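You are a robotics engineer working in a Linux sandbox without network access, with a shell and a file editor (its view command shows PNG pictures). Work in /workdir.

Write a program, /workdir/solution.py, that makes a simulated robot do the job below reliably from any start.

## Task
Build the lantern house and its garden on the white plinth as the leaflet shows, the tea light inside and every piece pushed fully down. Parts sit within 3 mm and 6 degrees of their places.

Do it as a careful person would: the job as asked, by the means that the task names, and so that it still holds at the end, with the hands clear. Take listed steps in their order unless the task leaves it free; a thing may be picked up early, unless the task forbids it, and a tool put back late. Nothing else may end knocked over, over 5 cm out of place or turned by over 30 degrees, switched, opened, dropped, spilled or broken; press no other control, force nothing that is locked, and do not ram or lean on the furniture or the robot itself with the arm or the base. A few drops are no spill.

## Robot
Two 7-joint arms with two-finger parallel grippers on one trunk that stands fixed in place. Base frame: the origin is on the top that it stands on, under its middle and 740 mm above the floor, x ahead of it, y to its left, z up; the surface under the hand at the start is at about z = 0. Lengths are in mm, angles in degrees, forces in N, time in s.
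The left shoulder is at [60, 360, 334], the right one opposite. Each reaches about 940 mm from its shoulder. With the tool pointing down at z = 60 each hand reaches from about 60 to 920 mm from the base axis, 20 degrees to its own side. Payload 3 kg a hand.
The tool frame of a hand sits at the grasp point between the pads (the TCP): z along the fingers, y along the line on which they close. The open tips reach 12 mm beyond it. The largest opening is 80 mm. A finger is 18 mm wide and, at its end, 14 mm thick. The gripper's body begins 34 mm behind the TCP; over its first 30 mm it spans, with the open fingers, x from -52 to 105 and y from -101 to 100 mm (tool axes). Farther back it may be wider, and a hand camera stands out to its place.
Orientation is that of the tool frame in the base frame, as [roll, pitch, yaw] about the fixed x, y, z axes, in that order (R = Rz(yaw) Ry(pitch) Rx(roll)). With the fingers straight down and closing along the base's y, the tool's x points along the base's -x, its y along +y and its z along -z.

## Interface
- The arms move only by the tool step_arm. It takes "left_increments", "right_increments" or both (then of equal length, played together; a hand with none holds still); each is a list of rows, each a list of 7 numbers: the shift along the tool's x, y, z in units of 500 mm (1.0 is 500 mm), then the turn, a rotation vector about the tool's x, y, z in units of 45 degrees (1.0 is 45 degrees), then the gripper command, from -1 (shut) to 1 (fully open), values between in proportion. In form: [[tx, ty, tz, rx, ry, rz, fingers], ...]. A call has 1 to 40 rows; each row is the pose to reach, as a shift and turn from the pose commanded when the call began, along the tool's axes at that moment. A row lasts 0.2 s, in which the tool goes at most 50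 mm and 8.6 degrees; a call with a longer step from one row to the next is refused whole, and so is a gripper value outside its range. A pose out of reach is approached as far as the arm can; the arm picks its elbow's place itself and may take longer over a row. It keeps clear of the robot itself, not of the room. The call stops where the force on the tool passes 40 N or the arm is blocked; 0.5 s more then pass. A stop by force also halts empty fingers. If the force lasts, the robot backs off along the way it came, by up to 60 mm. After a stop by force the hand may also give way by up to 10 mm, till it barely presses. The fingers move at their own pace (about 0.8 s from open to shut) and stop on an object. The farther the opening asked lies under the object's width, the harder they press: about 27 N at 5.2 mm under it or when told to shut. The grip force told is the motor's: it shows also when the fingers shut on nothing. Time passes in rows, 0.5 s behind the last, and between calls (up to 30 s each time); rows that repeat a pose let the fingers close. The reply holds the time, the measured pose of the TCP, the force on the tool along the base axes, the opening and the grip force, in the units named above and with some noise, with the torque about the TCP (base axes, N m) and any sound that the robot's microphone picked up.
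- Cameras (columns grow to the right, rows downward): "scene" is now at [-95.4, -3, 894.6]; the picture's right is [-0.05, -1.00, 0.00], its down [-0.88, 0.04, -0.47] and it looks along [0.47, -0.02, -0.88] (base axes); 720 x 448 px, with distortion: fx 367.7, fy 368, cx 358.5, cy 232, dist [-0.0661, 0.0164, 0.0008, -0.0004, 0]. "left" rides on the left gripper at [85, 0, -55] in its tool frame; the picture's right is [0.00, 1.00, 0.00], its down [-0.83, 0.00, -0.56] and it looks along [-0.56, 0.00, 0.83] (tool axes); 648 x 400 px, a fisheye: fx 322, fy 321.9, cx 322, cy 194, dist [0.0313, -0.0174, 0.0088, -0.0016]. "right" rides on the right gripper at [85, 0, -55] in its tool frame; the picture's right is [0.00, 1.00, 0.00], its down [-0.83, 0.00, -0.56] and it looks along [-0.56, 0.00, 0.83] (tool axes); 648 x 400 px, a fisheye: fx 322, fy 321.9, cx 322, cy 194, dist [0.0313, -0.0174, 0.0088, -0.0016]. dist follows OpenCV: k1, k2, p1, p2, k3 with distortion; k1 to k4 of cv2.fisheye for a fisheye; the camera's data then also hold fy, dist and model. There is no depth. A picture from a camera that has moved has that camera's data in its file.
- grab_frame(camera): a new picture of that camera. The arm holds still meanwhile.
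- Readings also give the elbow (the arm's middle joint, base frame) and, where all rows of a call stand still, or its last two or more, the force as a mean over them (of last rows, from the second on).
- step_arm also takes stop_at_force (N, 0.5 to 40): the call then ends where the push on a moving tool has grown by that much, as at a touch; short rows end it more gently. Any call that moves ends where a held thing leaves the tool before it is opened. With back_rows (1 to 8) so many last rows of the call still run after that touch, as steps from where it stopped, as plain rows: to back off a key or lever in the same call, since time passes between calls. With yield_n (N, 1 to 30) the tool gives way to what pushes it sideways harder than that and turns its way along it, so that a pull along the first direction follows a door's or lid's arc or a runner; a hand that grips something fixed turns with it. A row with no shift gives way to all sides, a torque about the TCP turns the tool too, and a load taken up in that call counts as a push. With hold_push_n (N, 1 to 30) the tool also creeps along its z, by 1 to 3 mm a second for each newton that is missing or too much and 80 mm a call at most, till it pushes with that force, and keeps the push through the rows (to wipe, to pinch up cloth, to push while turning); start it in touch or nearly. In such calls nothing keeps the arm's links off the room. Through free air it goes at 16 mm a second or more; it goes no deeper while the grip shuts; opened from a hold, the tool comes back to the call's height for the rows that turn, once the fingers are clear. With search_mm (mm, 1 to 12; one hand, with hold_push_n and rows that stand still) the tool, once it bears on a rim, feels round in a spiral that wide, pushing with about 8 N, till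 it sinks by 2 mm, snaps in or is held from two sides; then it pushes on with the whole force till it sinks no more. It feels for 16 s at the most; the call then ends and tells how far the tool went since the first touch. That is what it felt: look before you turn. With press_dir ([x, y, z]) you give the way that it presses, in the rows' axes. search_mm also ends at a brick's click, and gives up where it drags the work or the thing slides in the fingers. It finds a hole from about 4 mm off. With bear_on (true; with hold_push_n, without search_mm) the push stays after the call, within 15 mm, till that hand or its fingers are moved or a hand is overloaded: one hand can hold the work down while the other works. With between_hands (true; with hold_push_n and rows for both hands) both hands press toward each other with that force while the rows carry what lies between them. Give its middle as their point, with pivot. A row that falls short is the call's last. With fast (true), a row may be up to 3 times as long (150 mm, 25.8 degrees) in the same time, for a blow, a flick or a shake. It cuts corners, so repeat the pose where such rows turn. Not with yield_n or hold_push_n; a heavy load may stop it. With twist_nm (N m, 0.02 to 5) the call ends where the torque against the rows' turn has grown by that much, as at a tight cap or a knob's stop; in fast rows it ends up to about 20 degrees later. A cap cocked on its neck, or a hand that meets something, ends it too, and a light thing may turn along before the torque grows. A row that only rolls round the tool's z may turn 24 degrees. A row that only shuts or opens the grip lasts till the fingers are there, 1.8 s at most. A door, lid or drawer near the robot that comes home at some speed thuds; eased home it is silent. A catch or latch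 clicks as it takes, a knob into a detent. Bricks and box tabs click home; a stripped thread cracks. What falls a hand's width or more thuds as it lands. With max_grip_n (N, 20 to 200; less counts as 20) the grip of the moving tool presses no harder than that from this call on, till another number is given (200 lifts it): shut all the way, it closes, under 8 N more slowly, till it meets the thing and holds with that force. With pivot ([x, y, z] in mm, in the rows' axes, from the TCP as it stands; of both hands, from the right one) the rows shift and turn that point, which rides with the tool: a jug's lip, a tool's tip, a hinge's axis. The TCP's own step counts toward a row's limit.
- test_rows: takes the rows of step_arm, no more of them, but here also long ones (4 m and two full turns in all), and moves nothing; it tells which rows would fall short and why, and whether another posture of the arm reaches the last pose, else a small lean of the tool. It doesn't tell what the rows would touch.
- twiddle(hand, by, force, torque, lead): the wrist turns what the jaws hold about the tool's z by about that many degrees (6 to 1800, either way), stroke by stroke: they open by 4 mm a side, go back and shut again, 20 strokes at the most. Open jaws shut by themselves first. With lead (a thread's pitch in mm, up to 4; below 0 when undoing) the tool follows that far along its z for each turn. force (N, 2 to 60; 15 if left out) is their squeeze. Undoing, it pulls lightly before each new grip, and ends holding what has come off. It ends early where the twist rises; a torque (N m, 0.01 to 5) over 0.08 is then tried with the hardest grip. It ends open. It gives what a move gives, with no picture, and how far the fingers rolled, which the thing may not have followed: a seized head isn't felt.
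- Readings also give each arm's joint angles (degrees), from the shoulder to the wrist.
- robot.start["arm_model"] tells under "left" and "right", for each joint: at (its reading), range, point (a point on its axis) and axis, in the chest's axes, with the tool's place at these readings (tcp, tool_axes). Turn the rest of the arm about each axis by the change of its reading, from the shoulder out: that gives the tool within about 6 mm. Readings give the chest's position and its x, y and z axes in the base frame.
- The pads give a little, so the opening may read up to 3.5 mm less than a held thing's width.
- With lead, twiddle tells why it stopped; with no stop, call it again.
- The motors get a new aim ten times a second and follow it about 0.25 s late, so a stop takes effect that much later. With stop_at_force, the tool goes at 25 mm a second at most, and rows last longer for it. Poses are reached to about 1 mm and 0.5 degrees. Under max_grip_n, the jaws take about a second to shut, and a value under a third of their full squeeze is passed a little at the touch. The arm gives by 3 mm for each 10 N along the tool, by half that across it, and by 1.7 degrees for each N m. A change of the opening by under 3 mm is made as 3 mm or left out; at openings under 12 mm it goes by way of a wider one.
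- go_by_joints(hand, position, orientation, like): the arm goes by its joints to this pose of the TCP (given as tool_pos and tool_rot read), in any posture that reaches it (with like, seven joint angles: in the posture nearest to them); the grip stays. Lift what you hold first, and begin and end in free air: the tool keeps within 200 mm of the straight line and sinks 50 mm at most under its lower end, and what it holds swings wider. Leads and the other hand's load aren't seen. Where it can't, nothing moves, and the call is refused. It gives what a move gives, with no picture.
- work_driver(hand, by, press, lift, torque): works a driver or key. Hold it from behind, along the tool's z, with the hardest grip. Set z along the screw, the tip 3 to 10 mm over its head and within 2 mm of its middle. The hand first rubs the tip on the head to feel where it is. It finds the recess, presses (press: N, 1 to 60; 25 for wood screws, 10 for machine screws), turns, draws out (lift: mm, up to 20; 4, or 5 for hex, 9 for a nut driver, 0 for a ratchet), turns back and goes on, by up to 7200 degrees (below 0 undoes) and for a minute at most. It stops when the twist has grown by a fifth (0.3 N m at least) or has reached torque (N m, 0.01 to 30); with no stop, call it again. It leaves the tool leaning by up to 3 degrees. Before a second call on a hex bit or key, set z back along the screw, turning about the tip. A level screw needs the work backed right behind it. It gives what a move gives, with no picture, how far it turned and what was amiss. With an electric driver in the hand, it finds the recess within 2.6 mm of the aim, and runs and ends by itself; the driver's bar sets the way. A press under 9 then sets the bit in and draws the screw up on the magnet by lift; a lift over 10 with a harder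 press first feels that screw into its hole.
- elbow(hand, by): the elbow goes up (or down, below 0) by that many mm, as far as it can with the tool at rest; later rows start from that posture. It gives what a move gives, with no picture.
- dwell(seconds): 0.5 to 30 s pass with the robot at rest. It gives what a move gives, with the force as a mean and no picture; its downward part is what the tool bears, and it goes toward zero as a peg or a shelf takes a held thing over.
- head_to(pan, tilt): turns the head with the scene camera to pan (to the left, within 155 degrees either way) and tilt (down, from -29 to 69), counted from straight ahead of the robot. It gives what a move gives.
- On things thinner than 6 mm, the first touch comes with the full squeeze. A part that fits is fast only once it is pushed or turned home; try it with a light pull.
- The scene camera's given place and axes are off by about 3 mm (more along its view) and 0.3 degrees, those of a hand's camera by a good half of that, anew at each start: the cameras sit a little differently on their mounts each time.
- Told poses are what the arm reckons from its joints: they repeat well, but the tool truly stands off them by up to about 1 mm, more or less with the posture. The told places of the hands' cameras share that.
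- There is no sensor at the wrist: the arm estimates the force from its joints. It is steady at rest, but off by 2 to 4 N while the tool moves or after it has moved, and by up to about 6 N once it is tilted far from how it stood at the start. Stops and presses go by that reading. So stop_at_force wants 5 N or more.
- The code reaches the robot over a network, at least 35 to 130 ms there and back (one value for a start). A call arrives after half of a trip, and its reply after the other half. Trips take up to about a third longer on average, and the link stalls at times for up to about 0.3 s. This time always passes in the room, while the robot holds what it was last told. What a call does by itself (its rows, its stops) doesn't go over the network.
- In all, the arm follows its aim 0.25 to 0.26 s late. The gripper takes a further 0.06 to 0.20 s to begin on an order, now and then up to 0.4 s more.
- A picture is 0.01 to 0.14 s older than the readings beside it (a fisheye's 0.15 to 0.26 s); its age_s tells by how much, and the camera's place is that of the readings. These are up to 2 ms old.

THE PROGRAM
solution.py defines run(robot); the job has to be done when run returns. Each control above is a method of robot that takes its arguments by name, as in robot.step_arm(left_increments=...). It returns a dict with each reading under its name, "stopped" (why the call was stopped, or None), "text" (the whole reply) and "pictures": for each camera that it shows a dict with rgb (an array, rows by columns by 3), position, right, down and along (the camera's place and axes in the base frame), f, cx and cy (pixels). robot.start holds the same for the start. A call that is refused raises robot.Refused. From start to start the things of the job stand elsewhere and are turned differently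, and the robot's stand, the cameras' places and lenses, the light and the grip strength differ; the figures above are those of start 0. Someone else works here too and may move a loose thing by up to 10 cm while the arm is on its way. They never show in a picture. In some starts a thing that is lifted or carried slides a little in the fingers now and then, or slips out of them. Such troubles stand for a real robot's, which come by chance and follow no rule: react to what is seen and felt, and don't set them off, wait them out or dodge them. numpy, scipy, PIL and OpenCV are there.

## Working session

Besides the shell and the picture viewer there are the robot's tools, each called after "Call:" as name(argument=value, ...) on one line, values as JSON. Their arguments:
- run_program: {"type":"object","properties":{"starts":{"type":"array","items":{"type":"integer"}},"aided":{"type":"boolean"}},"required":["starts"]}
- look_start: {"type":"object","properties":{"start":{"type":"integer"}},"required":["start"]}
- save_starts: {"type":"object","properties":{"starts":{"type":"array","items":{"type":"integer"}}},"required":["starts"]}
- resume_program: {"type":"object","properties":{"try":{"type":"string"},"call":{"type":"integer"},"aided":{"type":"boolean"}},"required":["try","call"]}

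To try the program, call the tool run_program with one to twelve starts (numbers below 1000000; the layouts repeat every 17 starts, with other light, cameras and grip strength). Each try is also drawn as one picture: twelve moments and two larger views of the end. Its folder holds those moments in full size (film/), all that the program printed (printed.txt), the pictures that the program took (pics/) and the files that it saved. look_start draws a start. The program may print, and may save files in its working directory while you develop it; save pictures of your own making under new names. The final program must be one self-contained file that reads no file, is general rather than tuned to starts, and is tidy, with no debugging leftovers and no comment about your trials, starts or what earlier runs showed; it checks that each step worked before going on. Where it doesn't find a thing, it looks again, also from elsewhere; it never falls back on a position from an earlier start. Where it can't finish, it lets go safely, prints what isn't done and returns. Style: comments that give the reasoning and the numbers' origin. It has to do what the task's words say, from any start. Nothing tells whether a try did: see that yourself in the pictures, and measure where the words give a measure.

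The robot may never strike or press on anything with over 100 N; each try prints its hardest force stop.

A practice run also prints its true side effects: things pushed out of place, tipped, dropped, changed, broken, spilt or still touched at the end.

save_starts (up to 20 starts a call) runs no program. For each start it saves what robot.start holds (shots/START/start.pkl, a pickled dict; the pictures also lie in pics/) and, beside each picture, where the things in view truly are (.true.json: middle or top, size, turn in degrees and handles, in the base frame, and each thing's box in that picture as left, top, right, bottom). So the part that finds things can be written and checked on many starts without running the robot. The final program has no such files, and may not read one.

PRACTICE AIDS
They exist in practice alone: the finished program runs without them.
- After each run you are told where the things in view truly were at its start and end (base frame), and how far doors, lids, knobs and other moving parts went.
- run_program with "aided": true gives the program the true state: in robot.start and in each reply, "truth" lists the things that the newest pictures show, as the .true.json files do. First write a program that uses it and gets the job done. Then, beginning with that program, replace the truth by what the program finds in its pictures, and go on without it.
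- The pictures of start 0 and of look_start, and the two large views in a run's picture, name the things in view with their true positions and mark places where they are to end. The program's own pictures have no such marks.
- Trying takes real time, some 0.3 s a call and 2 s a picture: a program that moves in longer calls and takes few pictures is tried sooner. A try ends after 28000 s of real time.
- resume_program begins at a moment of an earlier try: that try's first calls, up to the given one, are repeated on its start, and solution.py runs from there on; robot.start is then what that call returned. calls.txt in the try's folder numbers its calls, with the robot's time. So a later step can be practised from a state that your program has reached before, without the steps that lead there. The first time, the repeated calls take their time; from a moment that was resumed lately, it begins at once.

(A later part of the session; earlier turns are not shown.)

```bash
cd /workdir; sed -n 1,330p dev/e_job.py
```

```text
# ---------------------------------------------------------------------------
# Planning: which arm takes a part, with which grip, and how it sets it in
# ---------------------------------------------------------------------------

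STANDOFF = 55      # the hand camera has all of a part in sight from this far before the grip
HOVER = 30         # a part is measured this far above where it could first touch
LET_GO = 10        # how much wider than a part the fingers open to leave it
HEAD_REACH = 230   # farther than this from its stand, the head's bracket is in no hand's way
PASSING = 20       # the cost of passing a part to the other hand; an easy way costs about 2, a very tight one 10
EASY_MEETING = 10  # what the ways of both hands cost in an easy passing; that much is part of PASSING


@dataclass
class Way:
    """A straight run of one hand through some poses, and the posture that it begins in."""
    cost: float = np.inf
    posture: np.ndarray = None
    goals: list = None
    arm: Arm = None
    hold: np.ndarray = None  # the part's pose in the tool frame at the last pose
    width: float = 0.0
    opening: float = 0.0
    drags: bool = False      # whether the fingers bear on a part all along the last stretch


def cheapest(ways):
    return min(ways, key=lambda way: way.cost, default=Way())


def tightness(points, opening, tools, least=1.5, dip=3):
    """A cost for how near the hand, less the last mm of its tips (dip), comes to the points or the table."""
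    boxes = hand_boxes(opening)
    boxes[:2, 1, 2] -= dip
    gap = min(box_gap(boxes, np.vstack(apply(inverse(tools), points))),
              apply(np.array(tools), box_points(boxes, 300))[..., 2].min())
    return np.inf if gap < least else max(0, 7 - gap) / 2


def roomy_grips(room, part, place, turns=(0,)):
    """(cost, grip, opening) for each grip that there is room for round the part in this place, the best first."""
    points, found = room.fine_points(part, spot(place, part.shape.centre), 260), []
    dip = 3 if part.kind.flat else 0  # only for a plate do the tips go right down to the ground
    for turn, grip in itertools.product(turns, itertools.chain(*map(part.kind.twin_grips, part.kind.grips))):
        grip = replace(grip, tool=pose(yaw=turn) @ grip.tool)
        tool = place @ grip.tool
        if lean(tool @ DOWN) < 65:
            passed = [tool @ pose(z=-back) for back in (0, 15, 30, STANDOFF)] + [raised(tool, 20), raised(tool, 45)]
            # 10 mm a side forgive any error of measurement; 4 mm still do where there is no room.
            tight, opening = min((tightness(points, opening, passed, dip=dip) + cost, opening)
                                 for cost, opening in enumerate([min(grip.width + 20, 80), grip.width + 8]))
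            if tight < np.inf:
                found.append((tight + grip.cost + lean(tool @ DOWN) / 30, grip, opening))
    return sorted(found, key=lambda entry: entry[0])


def way_to_take(arm, part, cost, grip, opening):
    tool = part.pose @ grip.tool
    with arm.supposing(width=opening):
        goals = arm.way_in([tool @ pose(z=-STANDOFF), tool])
        strain, posture = arm.best_posture(goals)
    return Way(cost + strain, posture, goals, arm, inverse(grip.tool), grip.width, opening)


def way_to_seat(arm, part, hold, width, seat):
    """The way to set a part into its seat. Pushed from the side or off its middle, it would swing in the fingers."""
    ways, seat = [], arm.room.plinth.pose @ seat
    slant, lever = lean(hold @ DOWN), norm(inverse(hold)[:2, 3])
    if slant > (75 if lever < 12 else 55):
        return Way()
    points = arm.room.fine_points(part, seat[:3, 3], 260)
    for twin in part.kind.twins():
        tool = seat @ twin @ inverse(hold)
        tight = tightness(points, width + LET_GO, [raised(tool, height) for height in (0, 20, 45)])
        if tight < np.inf:
            with arm.supposing(load=part, hold=hold, width=width):
                goals = arm.way_in([raised(tool, part.kind.entry + HOVER), tool])
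                cost, posture = arm.best_posture(goals)
            ways.append(Way(cost + tight + slant / 8 + lever / 10, posture, goals, arm, hold @ inverse(twin), width))
    return cheapest(ways)


def seating_grips(arm, part, seat):
    """(cost, grip) for each grip with which this arm can set the part into its seat."""
    with arm.other.supposing(posture=arm.other.parked, load=None):
        costs = [way_to_seat(arm, part, inverse(grip.tool), grip.width, seat).cost for grip in part.kind.grips]
    return [(cost + grip.cost, twin) for cost, grip in zip(costs, part.kind.grips) if cost < np.inf
            for twin in part.kind.twin_grips(grip)]


def clear_grips(hold, width, wanted):
    """Those of the wanted grips that keep clear of a hand that holds the part so, the best first."""
    holder, found = box_points(np.vstack([hand_boxes(width), hand_boxes(width + LET_GO)[:4]]), 6), []
    for cost, grip in wanted:
        taken = hold @ grip.tool  # the taker's tool in the holder's frame
        passed = [taken @ pose(z=-back) for back in (0, 25, STANDOFF)] + [raised(taken, 25), raised(taken, STANDOFF)]
        gap = box_gap(hand_boxes(grip.width + 20), np.vstack(apply(inverse(passed), holder)))
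        if gap > 3:
            found.append((cost + max(0, 12 - gap) / 2, grip))
    return sorted(found, key=lambda entry: entry[0])


def offering_grips(kind, wanted):
    """(cost, grip) for each grip that leaves one of the wanted grips free for the other hand."""
    return [(cost + grip.cost, twin) for grip in kind.grips
            for cost, _ in clear_grips(inverse(grip.tool), grip.width, wanted)[:1] for twin in kind.twin_grips(grip)]


def ways_to_pass(giver, part, hold, width, wanted):
    """The giver's way to a meeting in free air, and the taker's way there to one of the wanted grips."""
    room, best = giver.room, (Way(), Way())
    # Best low and over bare table, where a part that slips does no harm.
    places = np.array(list(itertools.product((250, 320, 390), (-160, -80, 0, 80, 160), (170, 230, 300))), float)
    dislikes = places[:, 2] / 100 - np.minimum(cKDTree(room.points()[:, :2]).query(places[:, :2])[0], 60) / 40
    for cost, grip in clear_grips(hold, width, wanted)[:6]:
        # Both hands slant down alike toward the meeting, each from its own side.
        toward = (hold @ grip.tool)[:3, 2]
        meeting = frame([0, 0, 0], toward - [0, 0, 1], -toward - [-0.01, 0, 1])
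        level = frame([0, 0, 0], np.array([0, giver.side, 0]), [0, 0, 1])
        for i in RANDOM.permutation(len(places))[:24]:
            if cost + dislikes[i] + 7 < best[1].cost:
                yaw, roll = RANDOM.normal(size=2) * 25
                tool = pose(*places[i], yaw=yaw) @ level @ pose(yaw=roll) @ inverse(meeting)
                found = meet(giver, part, hold, width, tool, grip, cost + dislikes[i])
                best = min(best, found, key=lambda ways: ways[1].cost)
    return best


def meet(giver, part, hold, width, tool, grip, cost):
    """Both ways for one passing, with the giver's tool in this pose and the taker using this grip."""
    taker, goal, opening = giver.other, tool @ hold @ grip.tool, grip.width + 20
    with giver.supposing(load=part, hold=hold, width=width), taker.supposing(posture=taker.parked, width=opening):
        given = Way(*giver.best_posture([tool, tool @ pose(z=-STANDOFF)], 25), [tool], giver)
        if given.cost == np.inf or taker.hand_gap(goal[None], taker.obstacles(False))[0] < 25:
            return Way(), Way()
        with giver.supposing(posture=given.posture):
            goals = [goal @ pose(z=-STANDOFF - 50), goal @ pose(z=-STANDOFF), goal]
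            taking, posture = taker.best_posture(goals, 15)
    return given, Way(cost + given.cost + taking, posture, goals, taker, inverse(grip.tool), grip.width, opening)


def plan_pass(giver, seat, limit):
    """Ways to pass the held part on, if that costs less than the limit. It may have to change hands three times."""
    part, best = giver.load, (Way(), Way())
    for passes, seater in enumerate((giver.other, giver, giver.other), 1):
        if passes * PASSING + 2 < limit:
            wanted = seating_grips(seater, part, seat)
            for _ in range(passes - 1):
                wanted = offering_grips(part.kind, wanted)
            given, taken = ways_to_pass(giver, part, giver.hold, giver.grip_width, wanted)
            if passes * PASSING + taken.cost - EASY_MEETING < limit:
                best, limit = (given, taken), passes * PASSING + taken.cost - EASY_MEETING
    return best


def plan_pick(arms, part, seat):
    """The best way to take a part: to seat it, else to pass it on, else at least to lay it down elsewhere."""
    best, takes, choices = Way(), [], roomy_grips(arms[0].room, part, part.pose)
    if part.kind.turns > 2 and len(choices) < 30:  # a round part in a tight spot: every 5 degrees
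        choices = roomy_grips(arms[0].room, part, part.pose, range(0, 30, 5))
    for choice, arm in itertools.product(choices, arms):
        if choice[0] + 2 < best.cost:
            with arm.other.supposing(posture=arm.other.parked):
                way = way_to_take(arm, part, *choice)
                if way.cost + 1 < best.cost:
                    takes.append(way)
                    with arm.supposing(posture=way.posture):
                        onward = way_to_seat(arm, part, way.hold, way.width, seat)
                    best = cheapest([best, replace(way, cost=way.cost + onward.cost)])
    takes = sorted((way for way in takes if way.cost + PASSING < best.cost), key=lambda way: way.cost)[:12]
    wanted = {arm: seating_grips(arm.other, part, seat) for arm in arms if takes}
    if takes and best.cost == np.inf and not any(wanted.values()):
        raise Trouble(f"there was no room to set the {part.name} in")
    for way in takes:
        if way.cost + PASSING < best.cost:
            onward = ways_to_pass(way.arm, part, way.hold, way.width, wanted[way.arm])[1]
            best = cheapest([best, replace(way, cost=way.cost + PASSING + min(onward.cost - EASY_MEETING, 30))])
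    return best


def shove_lanes(room, part, place, up, points):
    """(cost, bearing, length) for each straight shift of a part toward a spot with more room, the best first."""
    own, lanes = apply(place, part.shape.dense), []
    standing = cKDTree(points[points[:, 2] > own[:, 2].min() + 3])
    for bearing in np.arange(0, 360, 15) + np.degrees(np.arctan2(up[1], up[0])):
        ahead = pose(yaw=bearing)[:3, 0]
        swept = own + np.arange(0, 181, 5)[:, None, None] * ahead
        gaps, inland = standing.query(swept)[0], room.from_edge(swept).min(1)
        # It may slide along what it touches now, but not run into anything more.
        touching = (gaps < 3).sum(1)
        last = np.argmax(np.r_[(touching > 1.3 * touching[0] + 3) | (inland < min(50, inland[0])), True]) - 1
        if last >= 3 and abs(ahead @ up) < 0.2:  # a leaning plate can only be pushed along its foot
            cost, stop = min((stop / 8 + np.mean(300 / (gaps[stop] + 10))
                              + 24 / (1 + len(roomy_grips(room, part, pose(*5 * stop * ahead) @ place))), stop)
                             for stop in {min(last, stop) for stop in (12, 24, 36)})
            # Chance has a say, so that a shove that moved nothing is not repeated for ever.
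            lanes.append((cost + 3 * RANDOM.random(), bearing, min(5 * stop, 70)))
    return sorted(lanes)


def plan_shove(arms, part):
    """A way for the shut fingers to push a part by its edge, or drag a plate by its face, toward more room."""
    room, best = arms[0].room, Way()
    place = room.settled(part, np.array([part.pose]), at_rest=False)[0]
    own, middle = apply(place, part.shape.dense), spot(place, part.shape.centre)
    up = place[:3, 1] * np.sign(place[2, 1]) if part.kind.flat else np.array([0, 0, 1])  # away from what it lies on
    points, corners = room.fine_points(part, middle, 320), box_points(hand_boxes(0)[:2], 300)
    for (cost, bearing, length), _ in itertools.product(shove_lanes(room, part, place, up, points), range(400)):
        aside, roll, slant = RANDOM.normal(size=3) * [part.shape.radius / 2.5, 8, 35]
        # A level plate follows dragging fingers for half their way or more. Nearly upright, they chatter as they go.
        drags = part.kind.flat and up[2] > 0.95 and RANDOM.random() < 0.5
        cost += abs(aside) / 10 + abs(roll) / 10 + abs(slant) / 20 + drags * max(8, 14 - abs(slant) / 4)
        if cost + 2 > best.cost or abs(slant) > 65:
            continue
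        lane = pose(*middle[:2], yaw=bearing) @ pose(y=aside)
        ahead, local = lane[:3, 0], apply(inverse(lane), own)
        rear = own[np.argsort(local[:, 0] + 100 * np.maximum(np.abs(local[:, 1]) - 4, 0))[:10]]
        rear = rear[(rear @ up).argmin()]
        # The tips' deepest edge runs 2 mm above the part's underside and starts clear of it, or starts on its face.
        tool = pose(roll=roll, pitch=slant, yaw=RANDOM.random() * 360) @ DOWN
        tips = apply(tool, corners)
        tool = pose(*rear + 2 * up - tips[tips @ up < (tips @ up).min() + 0.5].mean(0)) @ tool
        if drags:
            start = pose(*(middle - rear - 2 * up) * RANDOM.uniform(0.8, 1.7) + 2 * up) @ tool
        else:
            backs = [pose(*-back * ahead) @ tool for back in range(5, 45, 5)]
            start = next((start for start in backs if tightness(own, 0, [start], 4) < np.inf), tool)
            cost += tightness(own, 0, [raised(start, HOVER), start])
        passed = [raised(start, HOVER)] + [pose(*ahead * (length + 8) * share) @ start for share in (0, 0.5, 1)]
        cost += tightness(points, 0, [pose(*-2 * up) @ tool for tool in passed])
        for arm in arms:
            if cost + 2 < best.cost:
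                with arm.supposing(width=0), arm.other.supposing(posture=arm.other.parked):
                    goals = arm.way_in(passed)
                    strain, posture = arm.best_posture(goals)
                best = cheapest([best, Way(cost + strain, posture, goals, arm, drags=drags)])
    return best


# ---------------------------------------------------------------------------
# Looking
# ---------------------------------------------------------------------------

# The pads fix a part's place across them and its turn against them; it can slide and swing between them.
IN_HAND = (4, 0.6, 4, 1.5, 6, 1.5)
# A hand camera makes out a part up to about 150 mm from where it aims, so these spots cover the table.
SPOTS = [(x, y, 30.0) for x, y in ((200, 300), (420, -300), (420, 300), (200, -300), (400, 0), (180, 0),
                                   (560, -430), (560, 430), (330, -560), (330, 560), (130, -540), (130, 540))]


class Eyes:
    def __init__(self, robot, room, arms):
        self.robot, self.room, self.arms = robot, room, arms
        self.cameras = {name: Camera(name, picture) for name, picture in robot.start["pictures"].items()}
        self.pan = None  # of the head, as last commanded

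    def look(self, *names):
        """Views of these cameras. The wait lets the arms settle and outlasts a picture's age."""
        self.arms[0].call(self.robot.dwell, seconds=0.5)
        views = []
        for name in names:
            picture = self.robot.grab_frame(camera=name)["pictures"][name]
            robot = [shape for arm in self.arms for shape in arm.shapes(picture["position"], arm.name == name)]
            robot += [(HEAD_SHAPE, self.room.head), (STANDS_SHAPE, np.eye(4))]
            views.append(View(self.cameras[name], picture, robot))
        return views

    def aim(self, arm, points, ranges, slopes, dislike, thing=None):
        """Brings a hand camera to where it has the points in sight; dislike rates the direction toward it."""
        middle, other = points.mean(0), arm.other
        points = points[::len(points) // 14 + 1]
        screens = cKDTree(np.vstack([self.room.fine_points(thing, middle, 450),
                                     apply(other.tool, box_points(hand_boxes(other.width), 6))]))
        choices = []
        for distance, slope, bearing in itertools.product(ranges, slopes, range(0, 360, 20)):
            toward = pose(pitch=-slope, yaw=bearing)[:3, 0]
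            eye = middle + distance * toward
            sight = points[:, None] + unit(eye - points)[:, None] * np.arange(9, distance - 60, 6)[:, None]
            hidden = np.isfinite(screens.query(sight, distance_upper_bound=4.5)[0]).any(1).mean()
            cost = (dislike(toward) + 6 * hidden + distance / 100 + abs(slope - slopes[0]) / 20
                    + norm(eye[:2] - arm.chain.point[0, :2]) / 500)
            # With the picture upside down the hand is upright, and above the line of sight.
            choices.append((cost, frame(eye, -toward, np.cross(toward, [0, 0, 1])) @ inverse(arm.mount)))
        choices.sort(key=lambda choice: choice[0])
        gaps, ways = arm.hand_gap(np.array([tool for _, tool in choices]), arm.obstacles()), [Way()] * 2
        for (cost, tool), gap in zip(choices, gaps):
            if gap > 30 and cost + 0.6 < ways[1].cost:
                strain, posture = arm.best_posture([tool], 28)
                ways = sorted(ways + [Way(cost + strain / 2, posture)], key=lambda way: way.cost)
        for way in ways[:4]:
            with contextlib.suppress(Trouble):
                if way.cost < np.inf:
                    arm.travel(way.posture)
                    return True
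        return False

    def views_round(self, arm, points, count, ranges, slopes, dislike=lambda toward: 0, thing=None):
        """Views of the points from up to so many sides."""
        views = []

        def sameness(toward):
            return sum(max(0, unit(toward[:2]) @ unit((view.eye - points.mean(0))[:2])) for view in views)

        arm.other.park()
        for _ in range(count):
            if self.aim(arm, points, ranges, slopes, lambda toward: dislike(toward) + 4 * sameness(toward), thing):
                views += self.look(arm.name)
        return views

    def close_views(self, points, *how, **more):
        """Such views by the empty hand that is best placed for them."""
        for arm in sorted(self.arms, key=lambda arm: -arm.side * points[:, 1].mean()):
            views = [] if arm.load else self.views_round(arm, points, *how, **more)
            if views:
                return views
        return []

    def turn_head(self, pan):
        if pan != self.pan:
            self.arms[0].call(self.robot.head_to, pan=pan, tilt=63)
            self.pan, self.room.head = pan, pose(yaw=pan)

    def park_arms(self):
        for arm in sorted(self.arms, key=lambda arm: arm.load is not None):
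            arm.park()

    def overview(self):
        self.park_arms()
        self.turn_head(0)
```

```bash
cd /workdir; sed -n 330,480p dev/d_motion.py
```

```text
        if len(postures) == 0:
            return np.inf, None
        costs += np.abs(postures - self.posture).max(1) / 150
        costs += 4 * sum(max(apart(goal, missed)) < 25 for goal in goals for missed in self.missed)
        return costs.min(), postures[costs.argmin()]

    def route(self, goal):
        """Postures that lead to the goal posture along free, straight lines in joint space."""
        chain, ends, obstacles = self.chain, np.array([self.posture, goal]), self.obstacles()
        end_place = chain.tools(ends)[:, :3, 3]

        def gaps(postures):
            """The room round the hand and round the links, and how safe a place it is to lose a part in."""
            tools = chain.tools(postures)
            safety = np.minimum(self.room.from_edge(tools[:, :3, 3]), 550 - tools[:, 2, 3])
            return np.c_[self.hand_gap(tools, obstacles), self.body_gap(postures, obstacles),
                         np.maximum(safety, 0 if self.load else np.inf)]

        def free(postures):
            # Near an end, no more room is asked for than that end itself has.
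            away = distances(chain.tools(postures)[:, :3, 3], end_place)[..., None]
            needed = (np.minimum(0.75 * end_gaps, 1.2 * end_gaps) - 1 + away * margins / 280).min(1)
            return (gaps(postures) >= np.minimum(margins, needed)).all(1)

        def scatter(postures, spread):
            return np.clip(postures + RANDOM.normal(size=postures.shape) * spread, chain.low + 8, chain.high - 8)

        # The hand needs 35 mm, as the points on it lie 30 mm apart; the links' balls make do with less.
        # Lost at the arm's full pace, a part flies and tumbles some 200 mm, so it is carried low and off the edge.
        end_gaps = gaps(ends)
        for search, margins in ((way_by_one_via, (35, 30, 220)), (way_by_one_via, (35, 15, 190)),
                                (way_by_trees, (35, 12, 170)), (way_by_trees, (35, 10, 100)),
                                (way_by_trees, (30, 8, 0)), (way_by_trees, (30, 5, 0))):
            way = search(*ends, free, scatter)
            if way:
                return way
        self.missed.append(chain.tools(goal)[0])
        raise Trouble(f"the {self.name} arm finds no free way")

    def go(self, posture):
        goal = self.chain.tools(posture)[0]
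        angles = Rotation.from_matrix(goal[:3, :3]).as_euler("xyz", degrees=True)
        return self.call(self.robot.go_by_joints, hand=self.name, position=goal[:3, 3].tolist(),
                         orientation=angles.tolist(), like=posture.tolist())

    def swing(self, posture):
        """Goes by the joints, in pieces whose bow stays well inside what go_by_joints allows.

        Gives False if the robot has taken another posture for the same pose, from which the rest may not be free.
        """
        start = self.posture
        way = self.chain.tools(np.linspace(start, posture, 9))
        places, stopped = way[:, :3, 3], "refused"
        bow = norm(places - np.linspace(places[0], places[-1], 9), axis=1).max()
        if bow < 130 and places[:, 2].min() > places[[0, -1], 2].min() - 30:
            try:
                stopped = self.go(posture)
            except self.robot.Refused:
                print('REFUSED', self.name, start, posture, self.other.posture)  # DEV
                if np.abs(posture - start).max() < 20:  # over so short a piece, rows keep the posture too
                    stopped = self.follow(way[1:])
        if stopped == "refused":
            return self.swing((start + posture) / 2) and self.swing(posture)
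        if stopped and (self.load is None or self.grips()):  # it has run into something, and backs out
            with contextlib.suppress(self.robot.Refused):
                self.go(start)
        self.check(way[-1], stopped)
        if np.abs(posture - self.posture).max() > 6: print('OFF', self.name, start, posture, self.posture)  # DEV
        return np.abs(posture - self.posture).max() < 12

    def travel(self, posture):
        goal = self.chain.tools(posture)[0]
        for _ in range(4):
            if (np.abs(posture - self.posture).max() < 0.5 or all(map(self.swing, self.route(posture)))
                    or max(apart(self.tool, goal)) < 3):
                return
        self.missed.append(goal)
        raise Trouble(f"the {self.name} arm does not keep to its way")

    def rise(self):
        """Goes straight up out of whatever surrounds the hand."""
        way = self.way_in([self.tool])
        if len(way) > 1:
            self.line(way[0], 15)

    def park(self, may_ask=True):
        """Goes to its parking posture. If that fails, the other arm is asked out of the way first."""
        posture = self.parked if self.load is None else self.waiting
        try:
            if apart(self.tool, self.chain.tools(posture)[0])[0] > 20:
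                self.rise()
                self.travel(posture)
        except Trouble:
            if not may_ask:
                raise
            self.other.park(may_ask=False)
            self.park(may_ask=False)


def free_share(start, end, free):
    """How much of the straight line between two postures is free, from its start on."""
    way = np.linspace(start, end, int(np.abs(end - start).max() / 2.5) + 3)
    for first in range(0, len(way), 12):
        blocked = np.flatnonzero(~free(way[first:first + 12]))
        if len(blocked):
            return (first + blocked[0] - 1) / (len(way) - 1)
    return 1


def way_by_one_via(start, goal, free, scatter):
    """The straight way, or one with a single small detour."""
    if free_share(start, goal, free) == 1:
        return [goal]
    for spread in (12, 25):
        vias = scatter(start + RANDOM.random((120, 1)) * (goal - start), spread)
        vias = vias[free(vias)]
        for via in vias[np.argsort(norm(vias - start, axis=1) + norm(vias - goal, axis=1))][:20]:
            if free_share(goal, via, free) == 1 and free_share(start, via, free) == 1:
                return [via, goal]
    return []


def way_by_trees(start, goal, free, scatter):
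    """Grows a tree of free ways from each end till the two meet (RRT-Connect), then cuts the corners."""
    trees = [[start]], [[goal]]
    for i in range(160):
        tree = trees[i % 2]
        target, tips = scatter(tree[RANDOM.integers(len(tree))][-1], RANDOM.choice([12, 35])), []
        for tree in (tree, trees[1 - i % 2]):
            branch = min(tree, key=lambda way: norm(way[-1] - target))
            share = free_share(branch[-1], target, free)
            if share < 1:
                target = branch[-1] + 0.8 * share * (target - branch[-1])
                if share <= 0 or np.abs(target - branch[-1]).max() < 4:
                    break
            tree.append(branch + [target])
            tips.append(share)
        if tips[1:] == [1]:
            rest, way = trees[0][-1][1:] + trees[1][-1][-2::-1], [start]
            while rest:
                far = next(j for j in reversed(range(len(rest))) if j == 0 or free_share(way[-1], rest[j], free) == 1)
                way, rest = way + [rest[far]], rest[far + 1:]
            return way[1:]
    return []


def distances(first, second):
    """All distances between two sets of points (... x n x m)."""
    squares = (first ** 2).sum(-1)[..., None] + (second ** 2).sum(-1)[..., None, :]
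    return np.sqrt(np.maximum(squares - 2 * first @ np.swapaxes(second, -1, -2), 0))
```

```bash
cd /workdir; sed -n 330,791p dev/e_job.py
```

```text
        self.turn_head(0)
        return self.look("scene")

    def survey(self):
        """Clears the scene camera's view, finds everything and calibrates the cameras."""
        room = self.room
        for arm in self.arms:
            arm.move(raised(arm.tool, max(0, 370 - arm.tool[2, 3])))
        for arm in self.arms:
            arm.travel(arm.parked)
        self.turn_head(0)
        scene = self.look("scene")
        room.find_table(*scene)
        for base in [base for base in room.bases if not room.remeasure(base, scene, anywhere=True)]:
            self.find(base)
        room.floor = 120.0  # the loose parts are not known yet, but none is taller
        self.calibrate(scene)
        loose = [part for part in room.parts if part.base is None]
        for part in loose:
            room.remeasure(part, scene, anywhere=True)
        # From afar one small part can pass for another, so each is checked from close by.
        for part in loose:
            with contextlib.suppress(Trouble):  # it is sought again when its turn comes
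                self.examine(part)
        room.floor = 0.0

    def calibrate(self, views):
        """The plinth, seen from all round, tells how each camera sits on its mount."""
        room, plinth = self.room, self.room.plinth
        for arm in self.arms:
            views = views + self.views_round(arm, plinth.points, 3, (270, 310), (56, 66), thing=plinth)
        doubts = {camera: camera.doubt for camera in self.cameras.values()}
        doubts.update({view: np.array([0.5, 0.5, 0.5, 0.05, 0.05, 0.05]) for view in views})
        room.remeasure(plinth, views)
        for _ in range(2):
            adjust(room.backdrops(views, [plinth]), {plinth: (plinth.pose, ON_TABLE)}, doubts)
        if not judge(plinth, room.backdrops(views, [plinth])).good:
            for camera in self.cameras.values():
                camera.correction = np.eye(4)
            raise Trouble("the views of the plinth do not agree")
        for camera in self.cameras.values():
            camera.doubt = np.array([1, 1, 1, 0.1, 0.1, 0.1]) * (0.8 if camera.fisheye else 2)
        for base in room.bases[1:]:
            room.remeasure(base, views[:1])

    def refresh(self):
        """Checks from above that all is where it was, and follows up what is not."""
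        room, scene = self.room, self.overview()
        for base in room.bases:
            if base.pose is None or not (room.stays(base, scene) or room.remeasure(base, scene, anywhere=True)):
                self.find(base)
        for part in [part for part in room.known(room.bases) if not part.held and not room.stays(part, scene)]:
            with contextlib.suppress(Trouble):
                self.examine(part)

    def inspect(self):
        """Checks from all round that the parts on the plinth still sit in their places."""
        plinth = self.room.plinth
        views = self.close_views(spot(plinth.pose, [0, 0, 50])[None], 4, (290, 330, 370), (42, 52, 62))
        for part in self.room.riders(plinth):
            if views and self.room.sits(part, views) is False:
                self.examine(part)
        self.park_arms()

    def examine(self, part):
        """Measures a part from close by, and seeks it if it is gone. Gives the views that show it."""
        if part.base is not None:
            normal = part.pose[:3, 1]
            for count in (1, 3):
                views = self.close_views(part.points, count, (200, 250, 300), (50, 38, 62),
                                         lambda toward: -3 * abs(toward @ normal), part)
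                sits = self.room.sits(part, views) if views else None
                if sits or (sits is None and count > 1):
                    return views
            part.base = None
        return (part.pose is not None and self.track(part)) or self.find(part)

    def track(self, thing):
        """Close views of a thing, moved on till it lies where they aim; none if it is not in sight."""
        ranges = np.add((170, 220, 270), thing.shape.radius)
        for _ in range(3):
            aim, views = thing.centre, self.close_views(thing.points, 2, ranges, (44, 56, 68), thing=thing)
            if not views or self.room.locate(thing, views, anywhere=True).edges < 0.45:
                break
            if norm(thing.centre - aim) < 50 and self.room.remeasure(thing, views):
                return views
        return []

    def find(self, thing):
        """Seeks a thing where the scene camera suspects it, then with a hand camera all over the table."""
        room, floor = self.room, self.room.floor
        spots = sorted(SPOTS, key=lambda place: 0 if thing.pose is None else norm(place - thing.centre))
        room.floor = max(floor, 70)  # lying about unseen, a part may be as tall as that
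        try:
            for place in [None, *spots]:
                thing.pose = None
                views = self.close_views(np.array([place]), 2, (330, 420), (62, 74)) if place else self.overview()
                if views and room.locate(thing, views, anywhere=True).edges > 0.35:
                    views = self.track(thing)
                    if views:
                        return views
        finally:
            room.floor = floor
        thing.pose = None
        room.carry_riders(thing)
        raise Trouble(f"the {thing.name} is not to be seen")

    def measure_hold(self, arm, views, also=()):
        """Finds how the part lies in the fingers now, since it may have slid. Other things are fitted along."""
        part, results = arm.load, []
        backdrops = self.room.backdrops(views, [part, *also])
        behind = [backdrop.with_things(also) for backdrop in backdrops]
        patches = Patches([(part.shape, np.eye(4))], 450)

        def consider(guess):
            part.pose = guess
            loose = {part: (arm.tool, IN_HAND), **{thing: (thing.pose, ON_TABLE) for thing in also}}
            results.append((fit(backdrops, loose)[part], part.pose))
            results.sort(key=lambda result: -result[0].merit)

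        consider(arm.tool @ arm.hold)
        for spread in (1, 2.5, 4):
            if results[0][0].edges < 0.8:
                consider(climb(patches, behind, arm.tool @ arm.hold, arm.tool, np.multiply(spread, (3, 0, 3, 0, 6, 0))))
        for sunk in range(3, 16, 3):  # colour is no guide where a white part is seen against the robot
            if results[0][0].edges < 0.65:
                consider(raised(arm.tool @ arm.hold, -sunk))
        for _ in range(6):  # the two edges of a rim can be mistaken for each other, so the fit starts again near by
            if results[0][0].edges < 0.8:
                consider(arm.tool @ twist(0.4 * RANDOM.normal(size=6) * IN_HAND) @ inverse(arm.tool) @ results[0][1])
        verdict, part.pose = results[0]
        self.verdict = verdict  # DEV
        if not verdict.good:
            raise Trouble(f"the {part.name} is not to be made out in the fingers")
        arm.hold = inverse(arm.tool) @ part.pose


# ---------------------------------------------------------------------------
# The job
# ---------------------------------------------------------------------------

class Job:
    def __init__(self, robot):
        self.robot, self.room = robot, Room()
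        left, right = self.arms = [Arm(robot, name, self.room) for name in ("left", "right")]
        left.other, right.other = right, left
        self.eyes = Eyes(robot, self.room, self.arms)
        self.knocked = False  # whether what stands on the plinth may have been knocked since it was checked

    def open_steps(self):
        seated = self.room.riders(self.room.plinth)
        return [(kind, seat) for kind, seat in STEPS if not any(part.place is seat for part in seated)]

    def persist(self, action, tries):
        for remaining in reversed(range(tries)):
            try:
                return action()
            except (Trouble, self.robot.Refused) as trouble:
                if not remaining:
                    raise
                print(f"Trying again, as {trouble}.")

    def build(self):
        self.persist(self.eyes.survey, 3)
        for _ in range(len(STEPS) + 5):  # a part that is knocked out of its seat takes a further step
            self.persist(self.step, 15)
            if not self.open_steps():
                self.persist(self.eyes.inspect, 2)
            if not self.open_steps():
                return
        raise Trouble("the parts do not stay in their places")

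    def step(self):
        """Takes stock, in whatever state the last attempt has left things, and sees to the next part."""
        for arm in self.arms:
            if arm.load is not None and not arm.grips():
                self.follow_fall(arm)
        self.eyes.refresh()
        if self.knocked:
            self.knocked = False
            self.eyes.inspect()
        if self.open_steps():
            self.bring(*self.open_steps()[0])

    def bring(self, kind, seat):
        """Takes a part of this kind, unless one is held, passes it on where that helps, and seats it."""
        self.make_way(kind, seat)
        arm = next((arm for arm in self.arms if arm.load is not None), None) or self.pick(kind, seat)
        if arm.load.kind is not kind:
            self.set_down(arm)
            raise Trouble(f"the {kind.name} has to go in first")
        while arm.load is not None:
            arm.check_grip()
            arm.tries += 1
            if arm.tries > 4:
                self.set_down(arm)
                raise Trouble(f"the {kind.name} needs a new grip")
            way = way_to_seat(arm, arm.load, arm.hold, arm.grip_width, seat)
            for _ in range(3):
                given, taken = plan_pass(arm, seat, way.cost)
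                if taken.arm is None:
                    break
                arm = self.pass_on(given, taken)
                way = way_to_seat(arm, arm.load, arm.hold, arm.grip_width, seat)
            if way.cost == np.inf:
                self.set_down(arm)
                raise Trouble(f"the {kind.name} lay badly in the fingers")
            self.put_in(way, seat)

    def make_way(self, kind, seat):
        """Turns the head if its bracket keeps both hands from the seat."""
        room, costs = self.room, {}
        if norm((room.plinth.pose @ seat)[:2, 3]) < HEAD_REACH:
            part = next(part for part in room.parts if part.kind is kind and part.base is not room.plinth)
            for pan in (0, 90, -90):
                if min(costs.values(), default=np.inf) > 12:
                    room.head = pose(yaw=pan)
                    costs[pan] = min((cost for arm in self.arms for cost, _ in seating_grips(arm, part, seat)),
                                     default=np.inf)
            room.head = np.eye(4)
            self.eyes.turn_head(min(costs, key=costs.get))

    def follow_fall(self, arm):
        """Finds a part that has slipped out, beginning under the hand."""
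        part = arm.forget_load()
        part.pose = self.room.settled(part, part.pose[None], at_rest=True)[0]
        self.knocked |= self.room.plinth.pose is None or norm(part.centre - self.room.plinth.centre) < 220
        arm.fingers(80 if arm.tool[2, 3] > 220 else 20)
        arm.rise()
        self.eyes.examine(part)

    def pick(self, kind, seat):
        """Lifts a part of this kind that is not yet seated, and gives the arm that holds it."""
        parts = [part for part in self.room.parts if part.kind is kind and part.base is not self.room.plinth]
        # One that has left its holder comes first, as it may lie in the way.
        for part in sorted(parts, key=lambda part: part.base is not None):
            views = self.eyes.examine(part)
            way = plan_pick(self.arms, part, seat)
            if way.cost < np.inf:
                break
        else:
            if part.base is None:
                self.shove(part)
            raise Trouble(f"there was no room to grip the {kind.name}")
        arm, planned = way.arm, part.pose
        arm.other.park()
        self.approach(way)
        # Someone may have moved it while the arm was on its way.
        last = self.eyes.look(arm.name)
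        (self.room.sits if part.base else self.room.remeasure)(part, views + last)
        verdict = judge(part, self.room.backdrops(last, [part]))
        self.last = verdict  # DEV
        if verdict.edges < 0.35 or kind.apart(planned, part.pose)[0] > 5:
            arm.line(way.goals[0], 15)
            raise Trouble(f"the {part.name} has moved")
        self.take(way, part)
        arm.line(raised(arm.tool, 20), 5)
        arm.rise()
        arm.check_grip()
        return arm

    def shove(self, part):
        """Pushes a part gently out of a tight spot."""
        x, y, _ = part.centre
        if np.hypot(x, y) < HEAD_REACH:  # its bracket is turned crosswise
            self.eyes.park_arms()
            self.eyes.turn_head(round(np.degrees(np.arctan2(y, x))) % 180 - 90)
        way = plan_shove(self.arms, part)
        if way.cost < np.inf:
            arm, (above, start, _, end) = way.arm, way.goals[-4:]
            arm.other.park()
            arm.fingers(0)
            arm.travel(way.posture)
            arm.move(above, 15)
            arm.line(raised(start, -2 * way.drags), 2, stop_at_force=5)
            if way.drags and apart(arm.tool, start)[0] < 3:
                arm.line(end @ inverse(start) @ arm.tool, 4, hold_push_n=6, press_dir=(-start[2, :3]).tolist())
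            elif apart(arm.tool, start)[0] < 3:
                arm.line(raised(end, arm.tool[2, 3] - start[2, 3]), 4, stop_at_force=5)
                arm.line(pose(*3 * unit(start[:3, 3] - end[:3, 3])) @ arm.tool)
            arm.line(raised(arm.tool, HOVER), 8)

    @staticmethod
    def approach(way):
        """Goes to a way's last pose but one."""
        if way.cost == np.inf:
            raise Trouble("there is no free way for the hand")
        if way.opening:
            way.arm.fingers(way.opening)
        way.arm.travel(way.posture)
        way.arm.move(way.goals[-2], 15)

    @staticmethod
    def take(way, part):
        """Goes the last stretch to a part by touch, and grips it."""
        arm, goal = way.arm, part.pose @ inverse(way.hold)
        start = arm.tool
        arm.move(goal @ pose(z=-35), 15)
        arm.line(goal, 5, stop_at_force=8)
        miss = between(goal, arm.tool)
        if norm(miss[:3]) > 3:
            arm.line(start, 10)
            raise Trouble(f"the fingers met something on their way to the {part.name}")
        arm.fingers(0)
        part.base, arm.grip_width = None, way.width
        if not arm.grips():
            arm.fingers(way.opening)
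            arm.line(start, 10)
            raise Trouble(f"the fingers missed the {part.name}")
        # Closing centres the part and squares it to the pads.
        arm.load, arm.hold, arm.tries = part, twist(-miss * [1, 0, 1, 0, 1, 0]) @ way.hold, 0
        part.held = True

    def pass_on(self, given, taken):
        """Hands the held part to the other arm, and gives that arm."""
        giver, taker, part = given.arm, taken.arm, given.arm.load
        giver.travel(given.posture)
        giver.check_grip()
        self.approach(taken)
        views = self.eyes.look(giver.name, taker.name)
        try:
            giver.check_grip()
            self.eyes.measure_hold(giver, views)
            self.take(taken, part)
        except Trouble:
            taker.line(taken.goals[0], 15)
            raise
        giver.load = None
        giver.fingers(giver.width + LET_GO)
        giver.move(giver.tool @ pose(z=-STANDOFF), 10)
        taker.line(taker.tool @ pose(z=-STANDOFF), 15)
        giver.travel(giver.parked)
        taker.check_grip()
        return taker

    def put_in(self, way, seat):
        """Seats the held part and checks it. If it has slid too far for this way, it stays in the hand."""
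        self.approach(way)
        arm, plinth = way.arm, self.room.plinth
        part, arm.hold = arm.load, way.hold
        arm.check_grip()
        arm.rehearse(way.goals[-1])
        # The hand's own camera sees a plate only edge on, so the other hand's watches it from the side.
        with arm.supposing(claims=list(arm.chain.solve(way.goals[-1], arm.posture[None], 12)[0])):
            watched = self.eyes.aim(arm.other, part.points, (250, 290, 340, 400), (28, 20, 38),
                                    lambda toward: -3 * min(abs(toward @ arm.tool[:3, 1]), 0.7), part)
        cameras = [arm.other.name, arm.name] if watched else [arm.name]
        for _ in range(2):
            views = self.eyes.look(*cameras)
            arm.check_grip()
            if not self.room.remeasure(plinth, views):
                raise Trouble("the plinth has moved")
            self.eyes.measure_hold(arm, views, [plinth])
            self.room.carry_riders(plinth)
            goal = plinth.pose @ seat @ inverse(arm.hold)
            distance, angle = apart(goal, way.goals[-1])
            tight = tightness(self.room.fine_points(part, goal[:3, 3], 260), arm.width + LET_GO, [goal], 0.3)
            if distance > 12 or angle > 5 or tight == np.inf:
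                print('  slid')  # DEV
                return arm.other.park()
            if self.insert(arm, goal):
                break
            arm.line(raised(arm.tool, way.goals[-2][2, 3] - arm.tool[2, 3]), 4)
        else:
            self.knocked = True
            raise Trouble(f"the {part.name} does not go in")
        arm.forget_load()
        part.base, part.place = plinth, seat
        arm.fingers(arm.width + LET_GO)
        arm.line(raised(arm.tool, STANDOFF), 8)
        if not self.room.sits(part, self.eyes.look(*cameras)):
            arm.rise()
            self.eyes.examine(part)
        arm.other.park()
        if part.base is None:
            raise Trouble(f"the {part.name} does not sit in its place")

    @staticmethod
    def insert(arm, goal):
        """Lowers the part and pushes it home; tells whether it went all the way down."""
        kind, down = arm.load.kind, (-goal[2, :3]).tolist()
        along, across = 1.5 * (goal @ arm.hold)[:3, :2].T
        # A search spiral (None) finds a fixed slot, but drags a loose one along, which is then tried for from either
        # side. It also tilts a tall part on a peg in the fingers, so with a round part it comes last.
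        asides = [along, -along, across, -across, None] if kind.turns > 2 else [None, across, -across]

        def height():
            return arm.tool[2, 3] - goal[2, 3]

        def lift_to(aside):
            arm.line(raised(arm.tool, 4), 2)
            arm.line(raised(pose(*aside) @ goal, height()), 2)

        def lower():
            arm.line(raised(arm.tool, -max(height(), 0)), 4, stop_at_force=6)

        arm.move(raised(goal, kind.entry + 15), 10)
        arm.move(raised(goal, kind.entry + 3), 4)
        arm.line(goal, 4, stop_at_force=6)
        while height() > 2.5:
            # The plinth slides from about 5 N on, so the part is coaxed in with no more than that.
            before = height()
            arm.follow([arm.tool] * 8, hold_push_n=5, press_dir=down)
            if height() < before - 1:
                lower()
            elif not asides:
                lift_to([0, 0, 0])
                return False
            elif (aside := asides.pop(0)) is None:
                arm.follow([arm.tool] * 3, hold_push_n=8, search_mm=3, press_dir=down)
            else:
                lift_to(aside)
                lower()
            arm.check_grip()
        # The arm gives by 3 mm for 10 N, so aiming that much too deep, slowly, is a firm push without a blow.
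        aim = min(height(), 0) - 3
        arm.line(raised(arm.tool, aim - height()), 1)
        home = height() < 2.5
        arm.line(raised(arm.tool, height() - aim - 1), 1)  # rows count from the aim, so this leaves a light push
        return home

    def set_down(self, arm):
        """Lays the part on an open spot of the table and lets go of it."""
        room, part = self.room, arm.load
        spots = GROUND[::10, ::10].reshape(-1, 3)
        spots = spots[room.from_edge(spots) > 150]
        space = np.minimum(cKDTree(room.points()[:, :2]).query(spots[:, :2])[0], 120)
        low, best = apply(DOWN, arm.outline())[:, 2].min(), Way()
        # Best near by, with room all round, and where both arms reach it.
        costs = norm(spots - arm.tool[:3, 3], axis=1) / 100 + (120 - space) / 8 + np.abs(spots[:, 1]) / 200
        for cost, x, y in sorted(zip(costs, *spots.T[:2]))[:150]:
            if cost + 1 < best.cost:
                goal = pose(x, y, -low, yaw=RANDOM.normal() * 60) @ DOWN
                goals = arm.way_in([raised(goal, HOVER), goal])
                strain, posture = arm.best_posture(goals)
                cost += strain + tightness(room.fine_points(part, goal[:3, 3], 260), 80, [raised(goal, 3)])
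                best = cheapest([best, Way(cost, posture, goals, arm)])
        self.approach(best)
        arm.line(raised(best.goals[-1], 1), 2, stop_at_force=5)
        arm.forget_load()
        arm.fingers(arm.width + 30)
        arm.line(raised(arm.tool, STANDOFF), 8)

    def stand_back(self):
        """Lets go of whatever is held and takes the hands clear."""
        for arm in sorted(self.arms, key=lambda arm: arm.load is not None):
            with contextlib.suppress(Trouble, self.robot.Refused):
                if arm.load is not None and arm.grips():
                    arm.rise()
                    self.set_down(arm)
                arm.park()


def run(robot):
    job = Job(robot)
    try:
        job.build()
        report = "The lantern house and its garden are built."
    except Exception as trouble:  # whatever has gone wrong, the hands let go safely
        report = f"Stopped, as {trouble}. Not done: {', '.join(kind.name for kind, _ in job.open_steps())}."
    job.stand_back()
    print(report)
```

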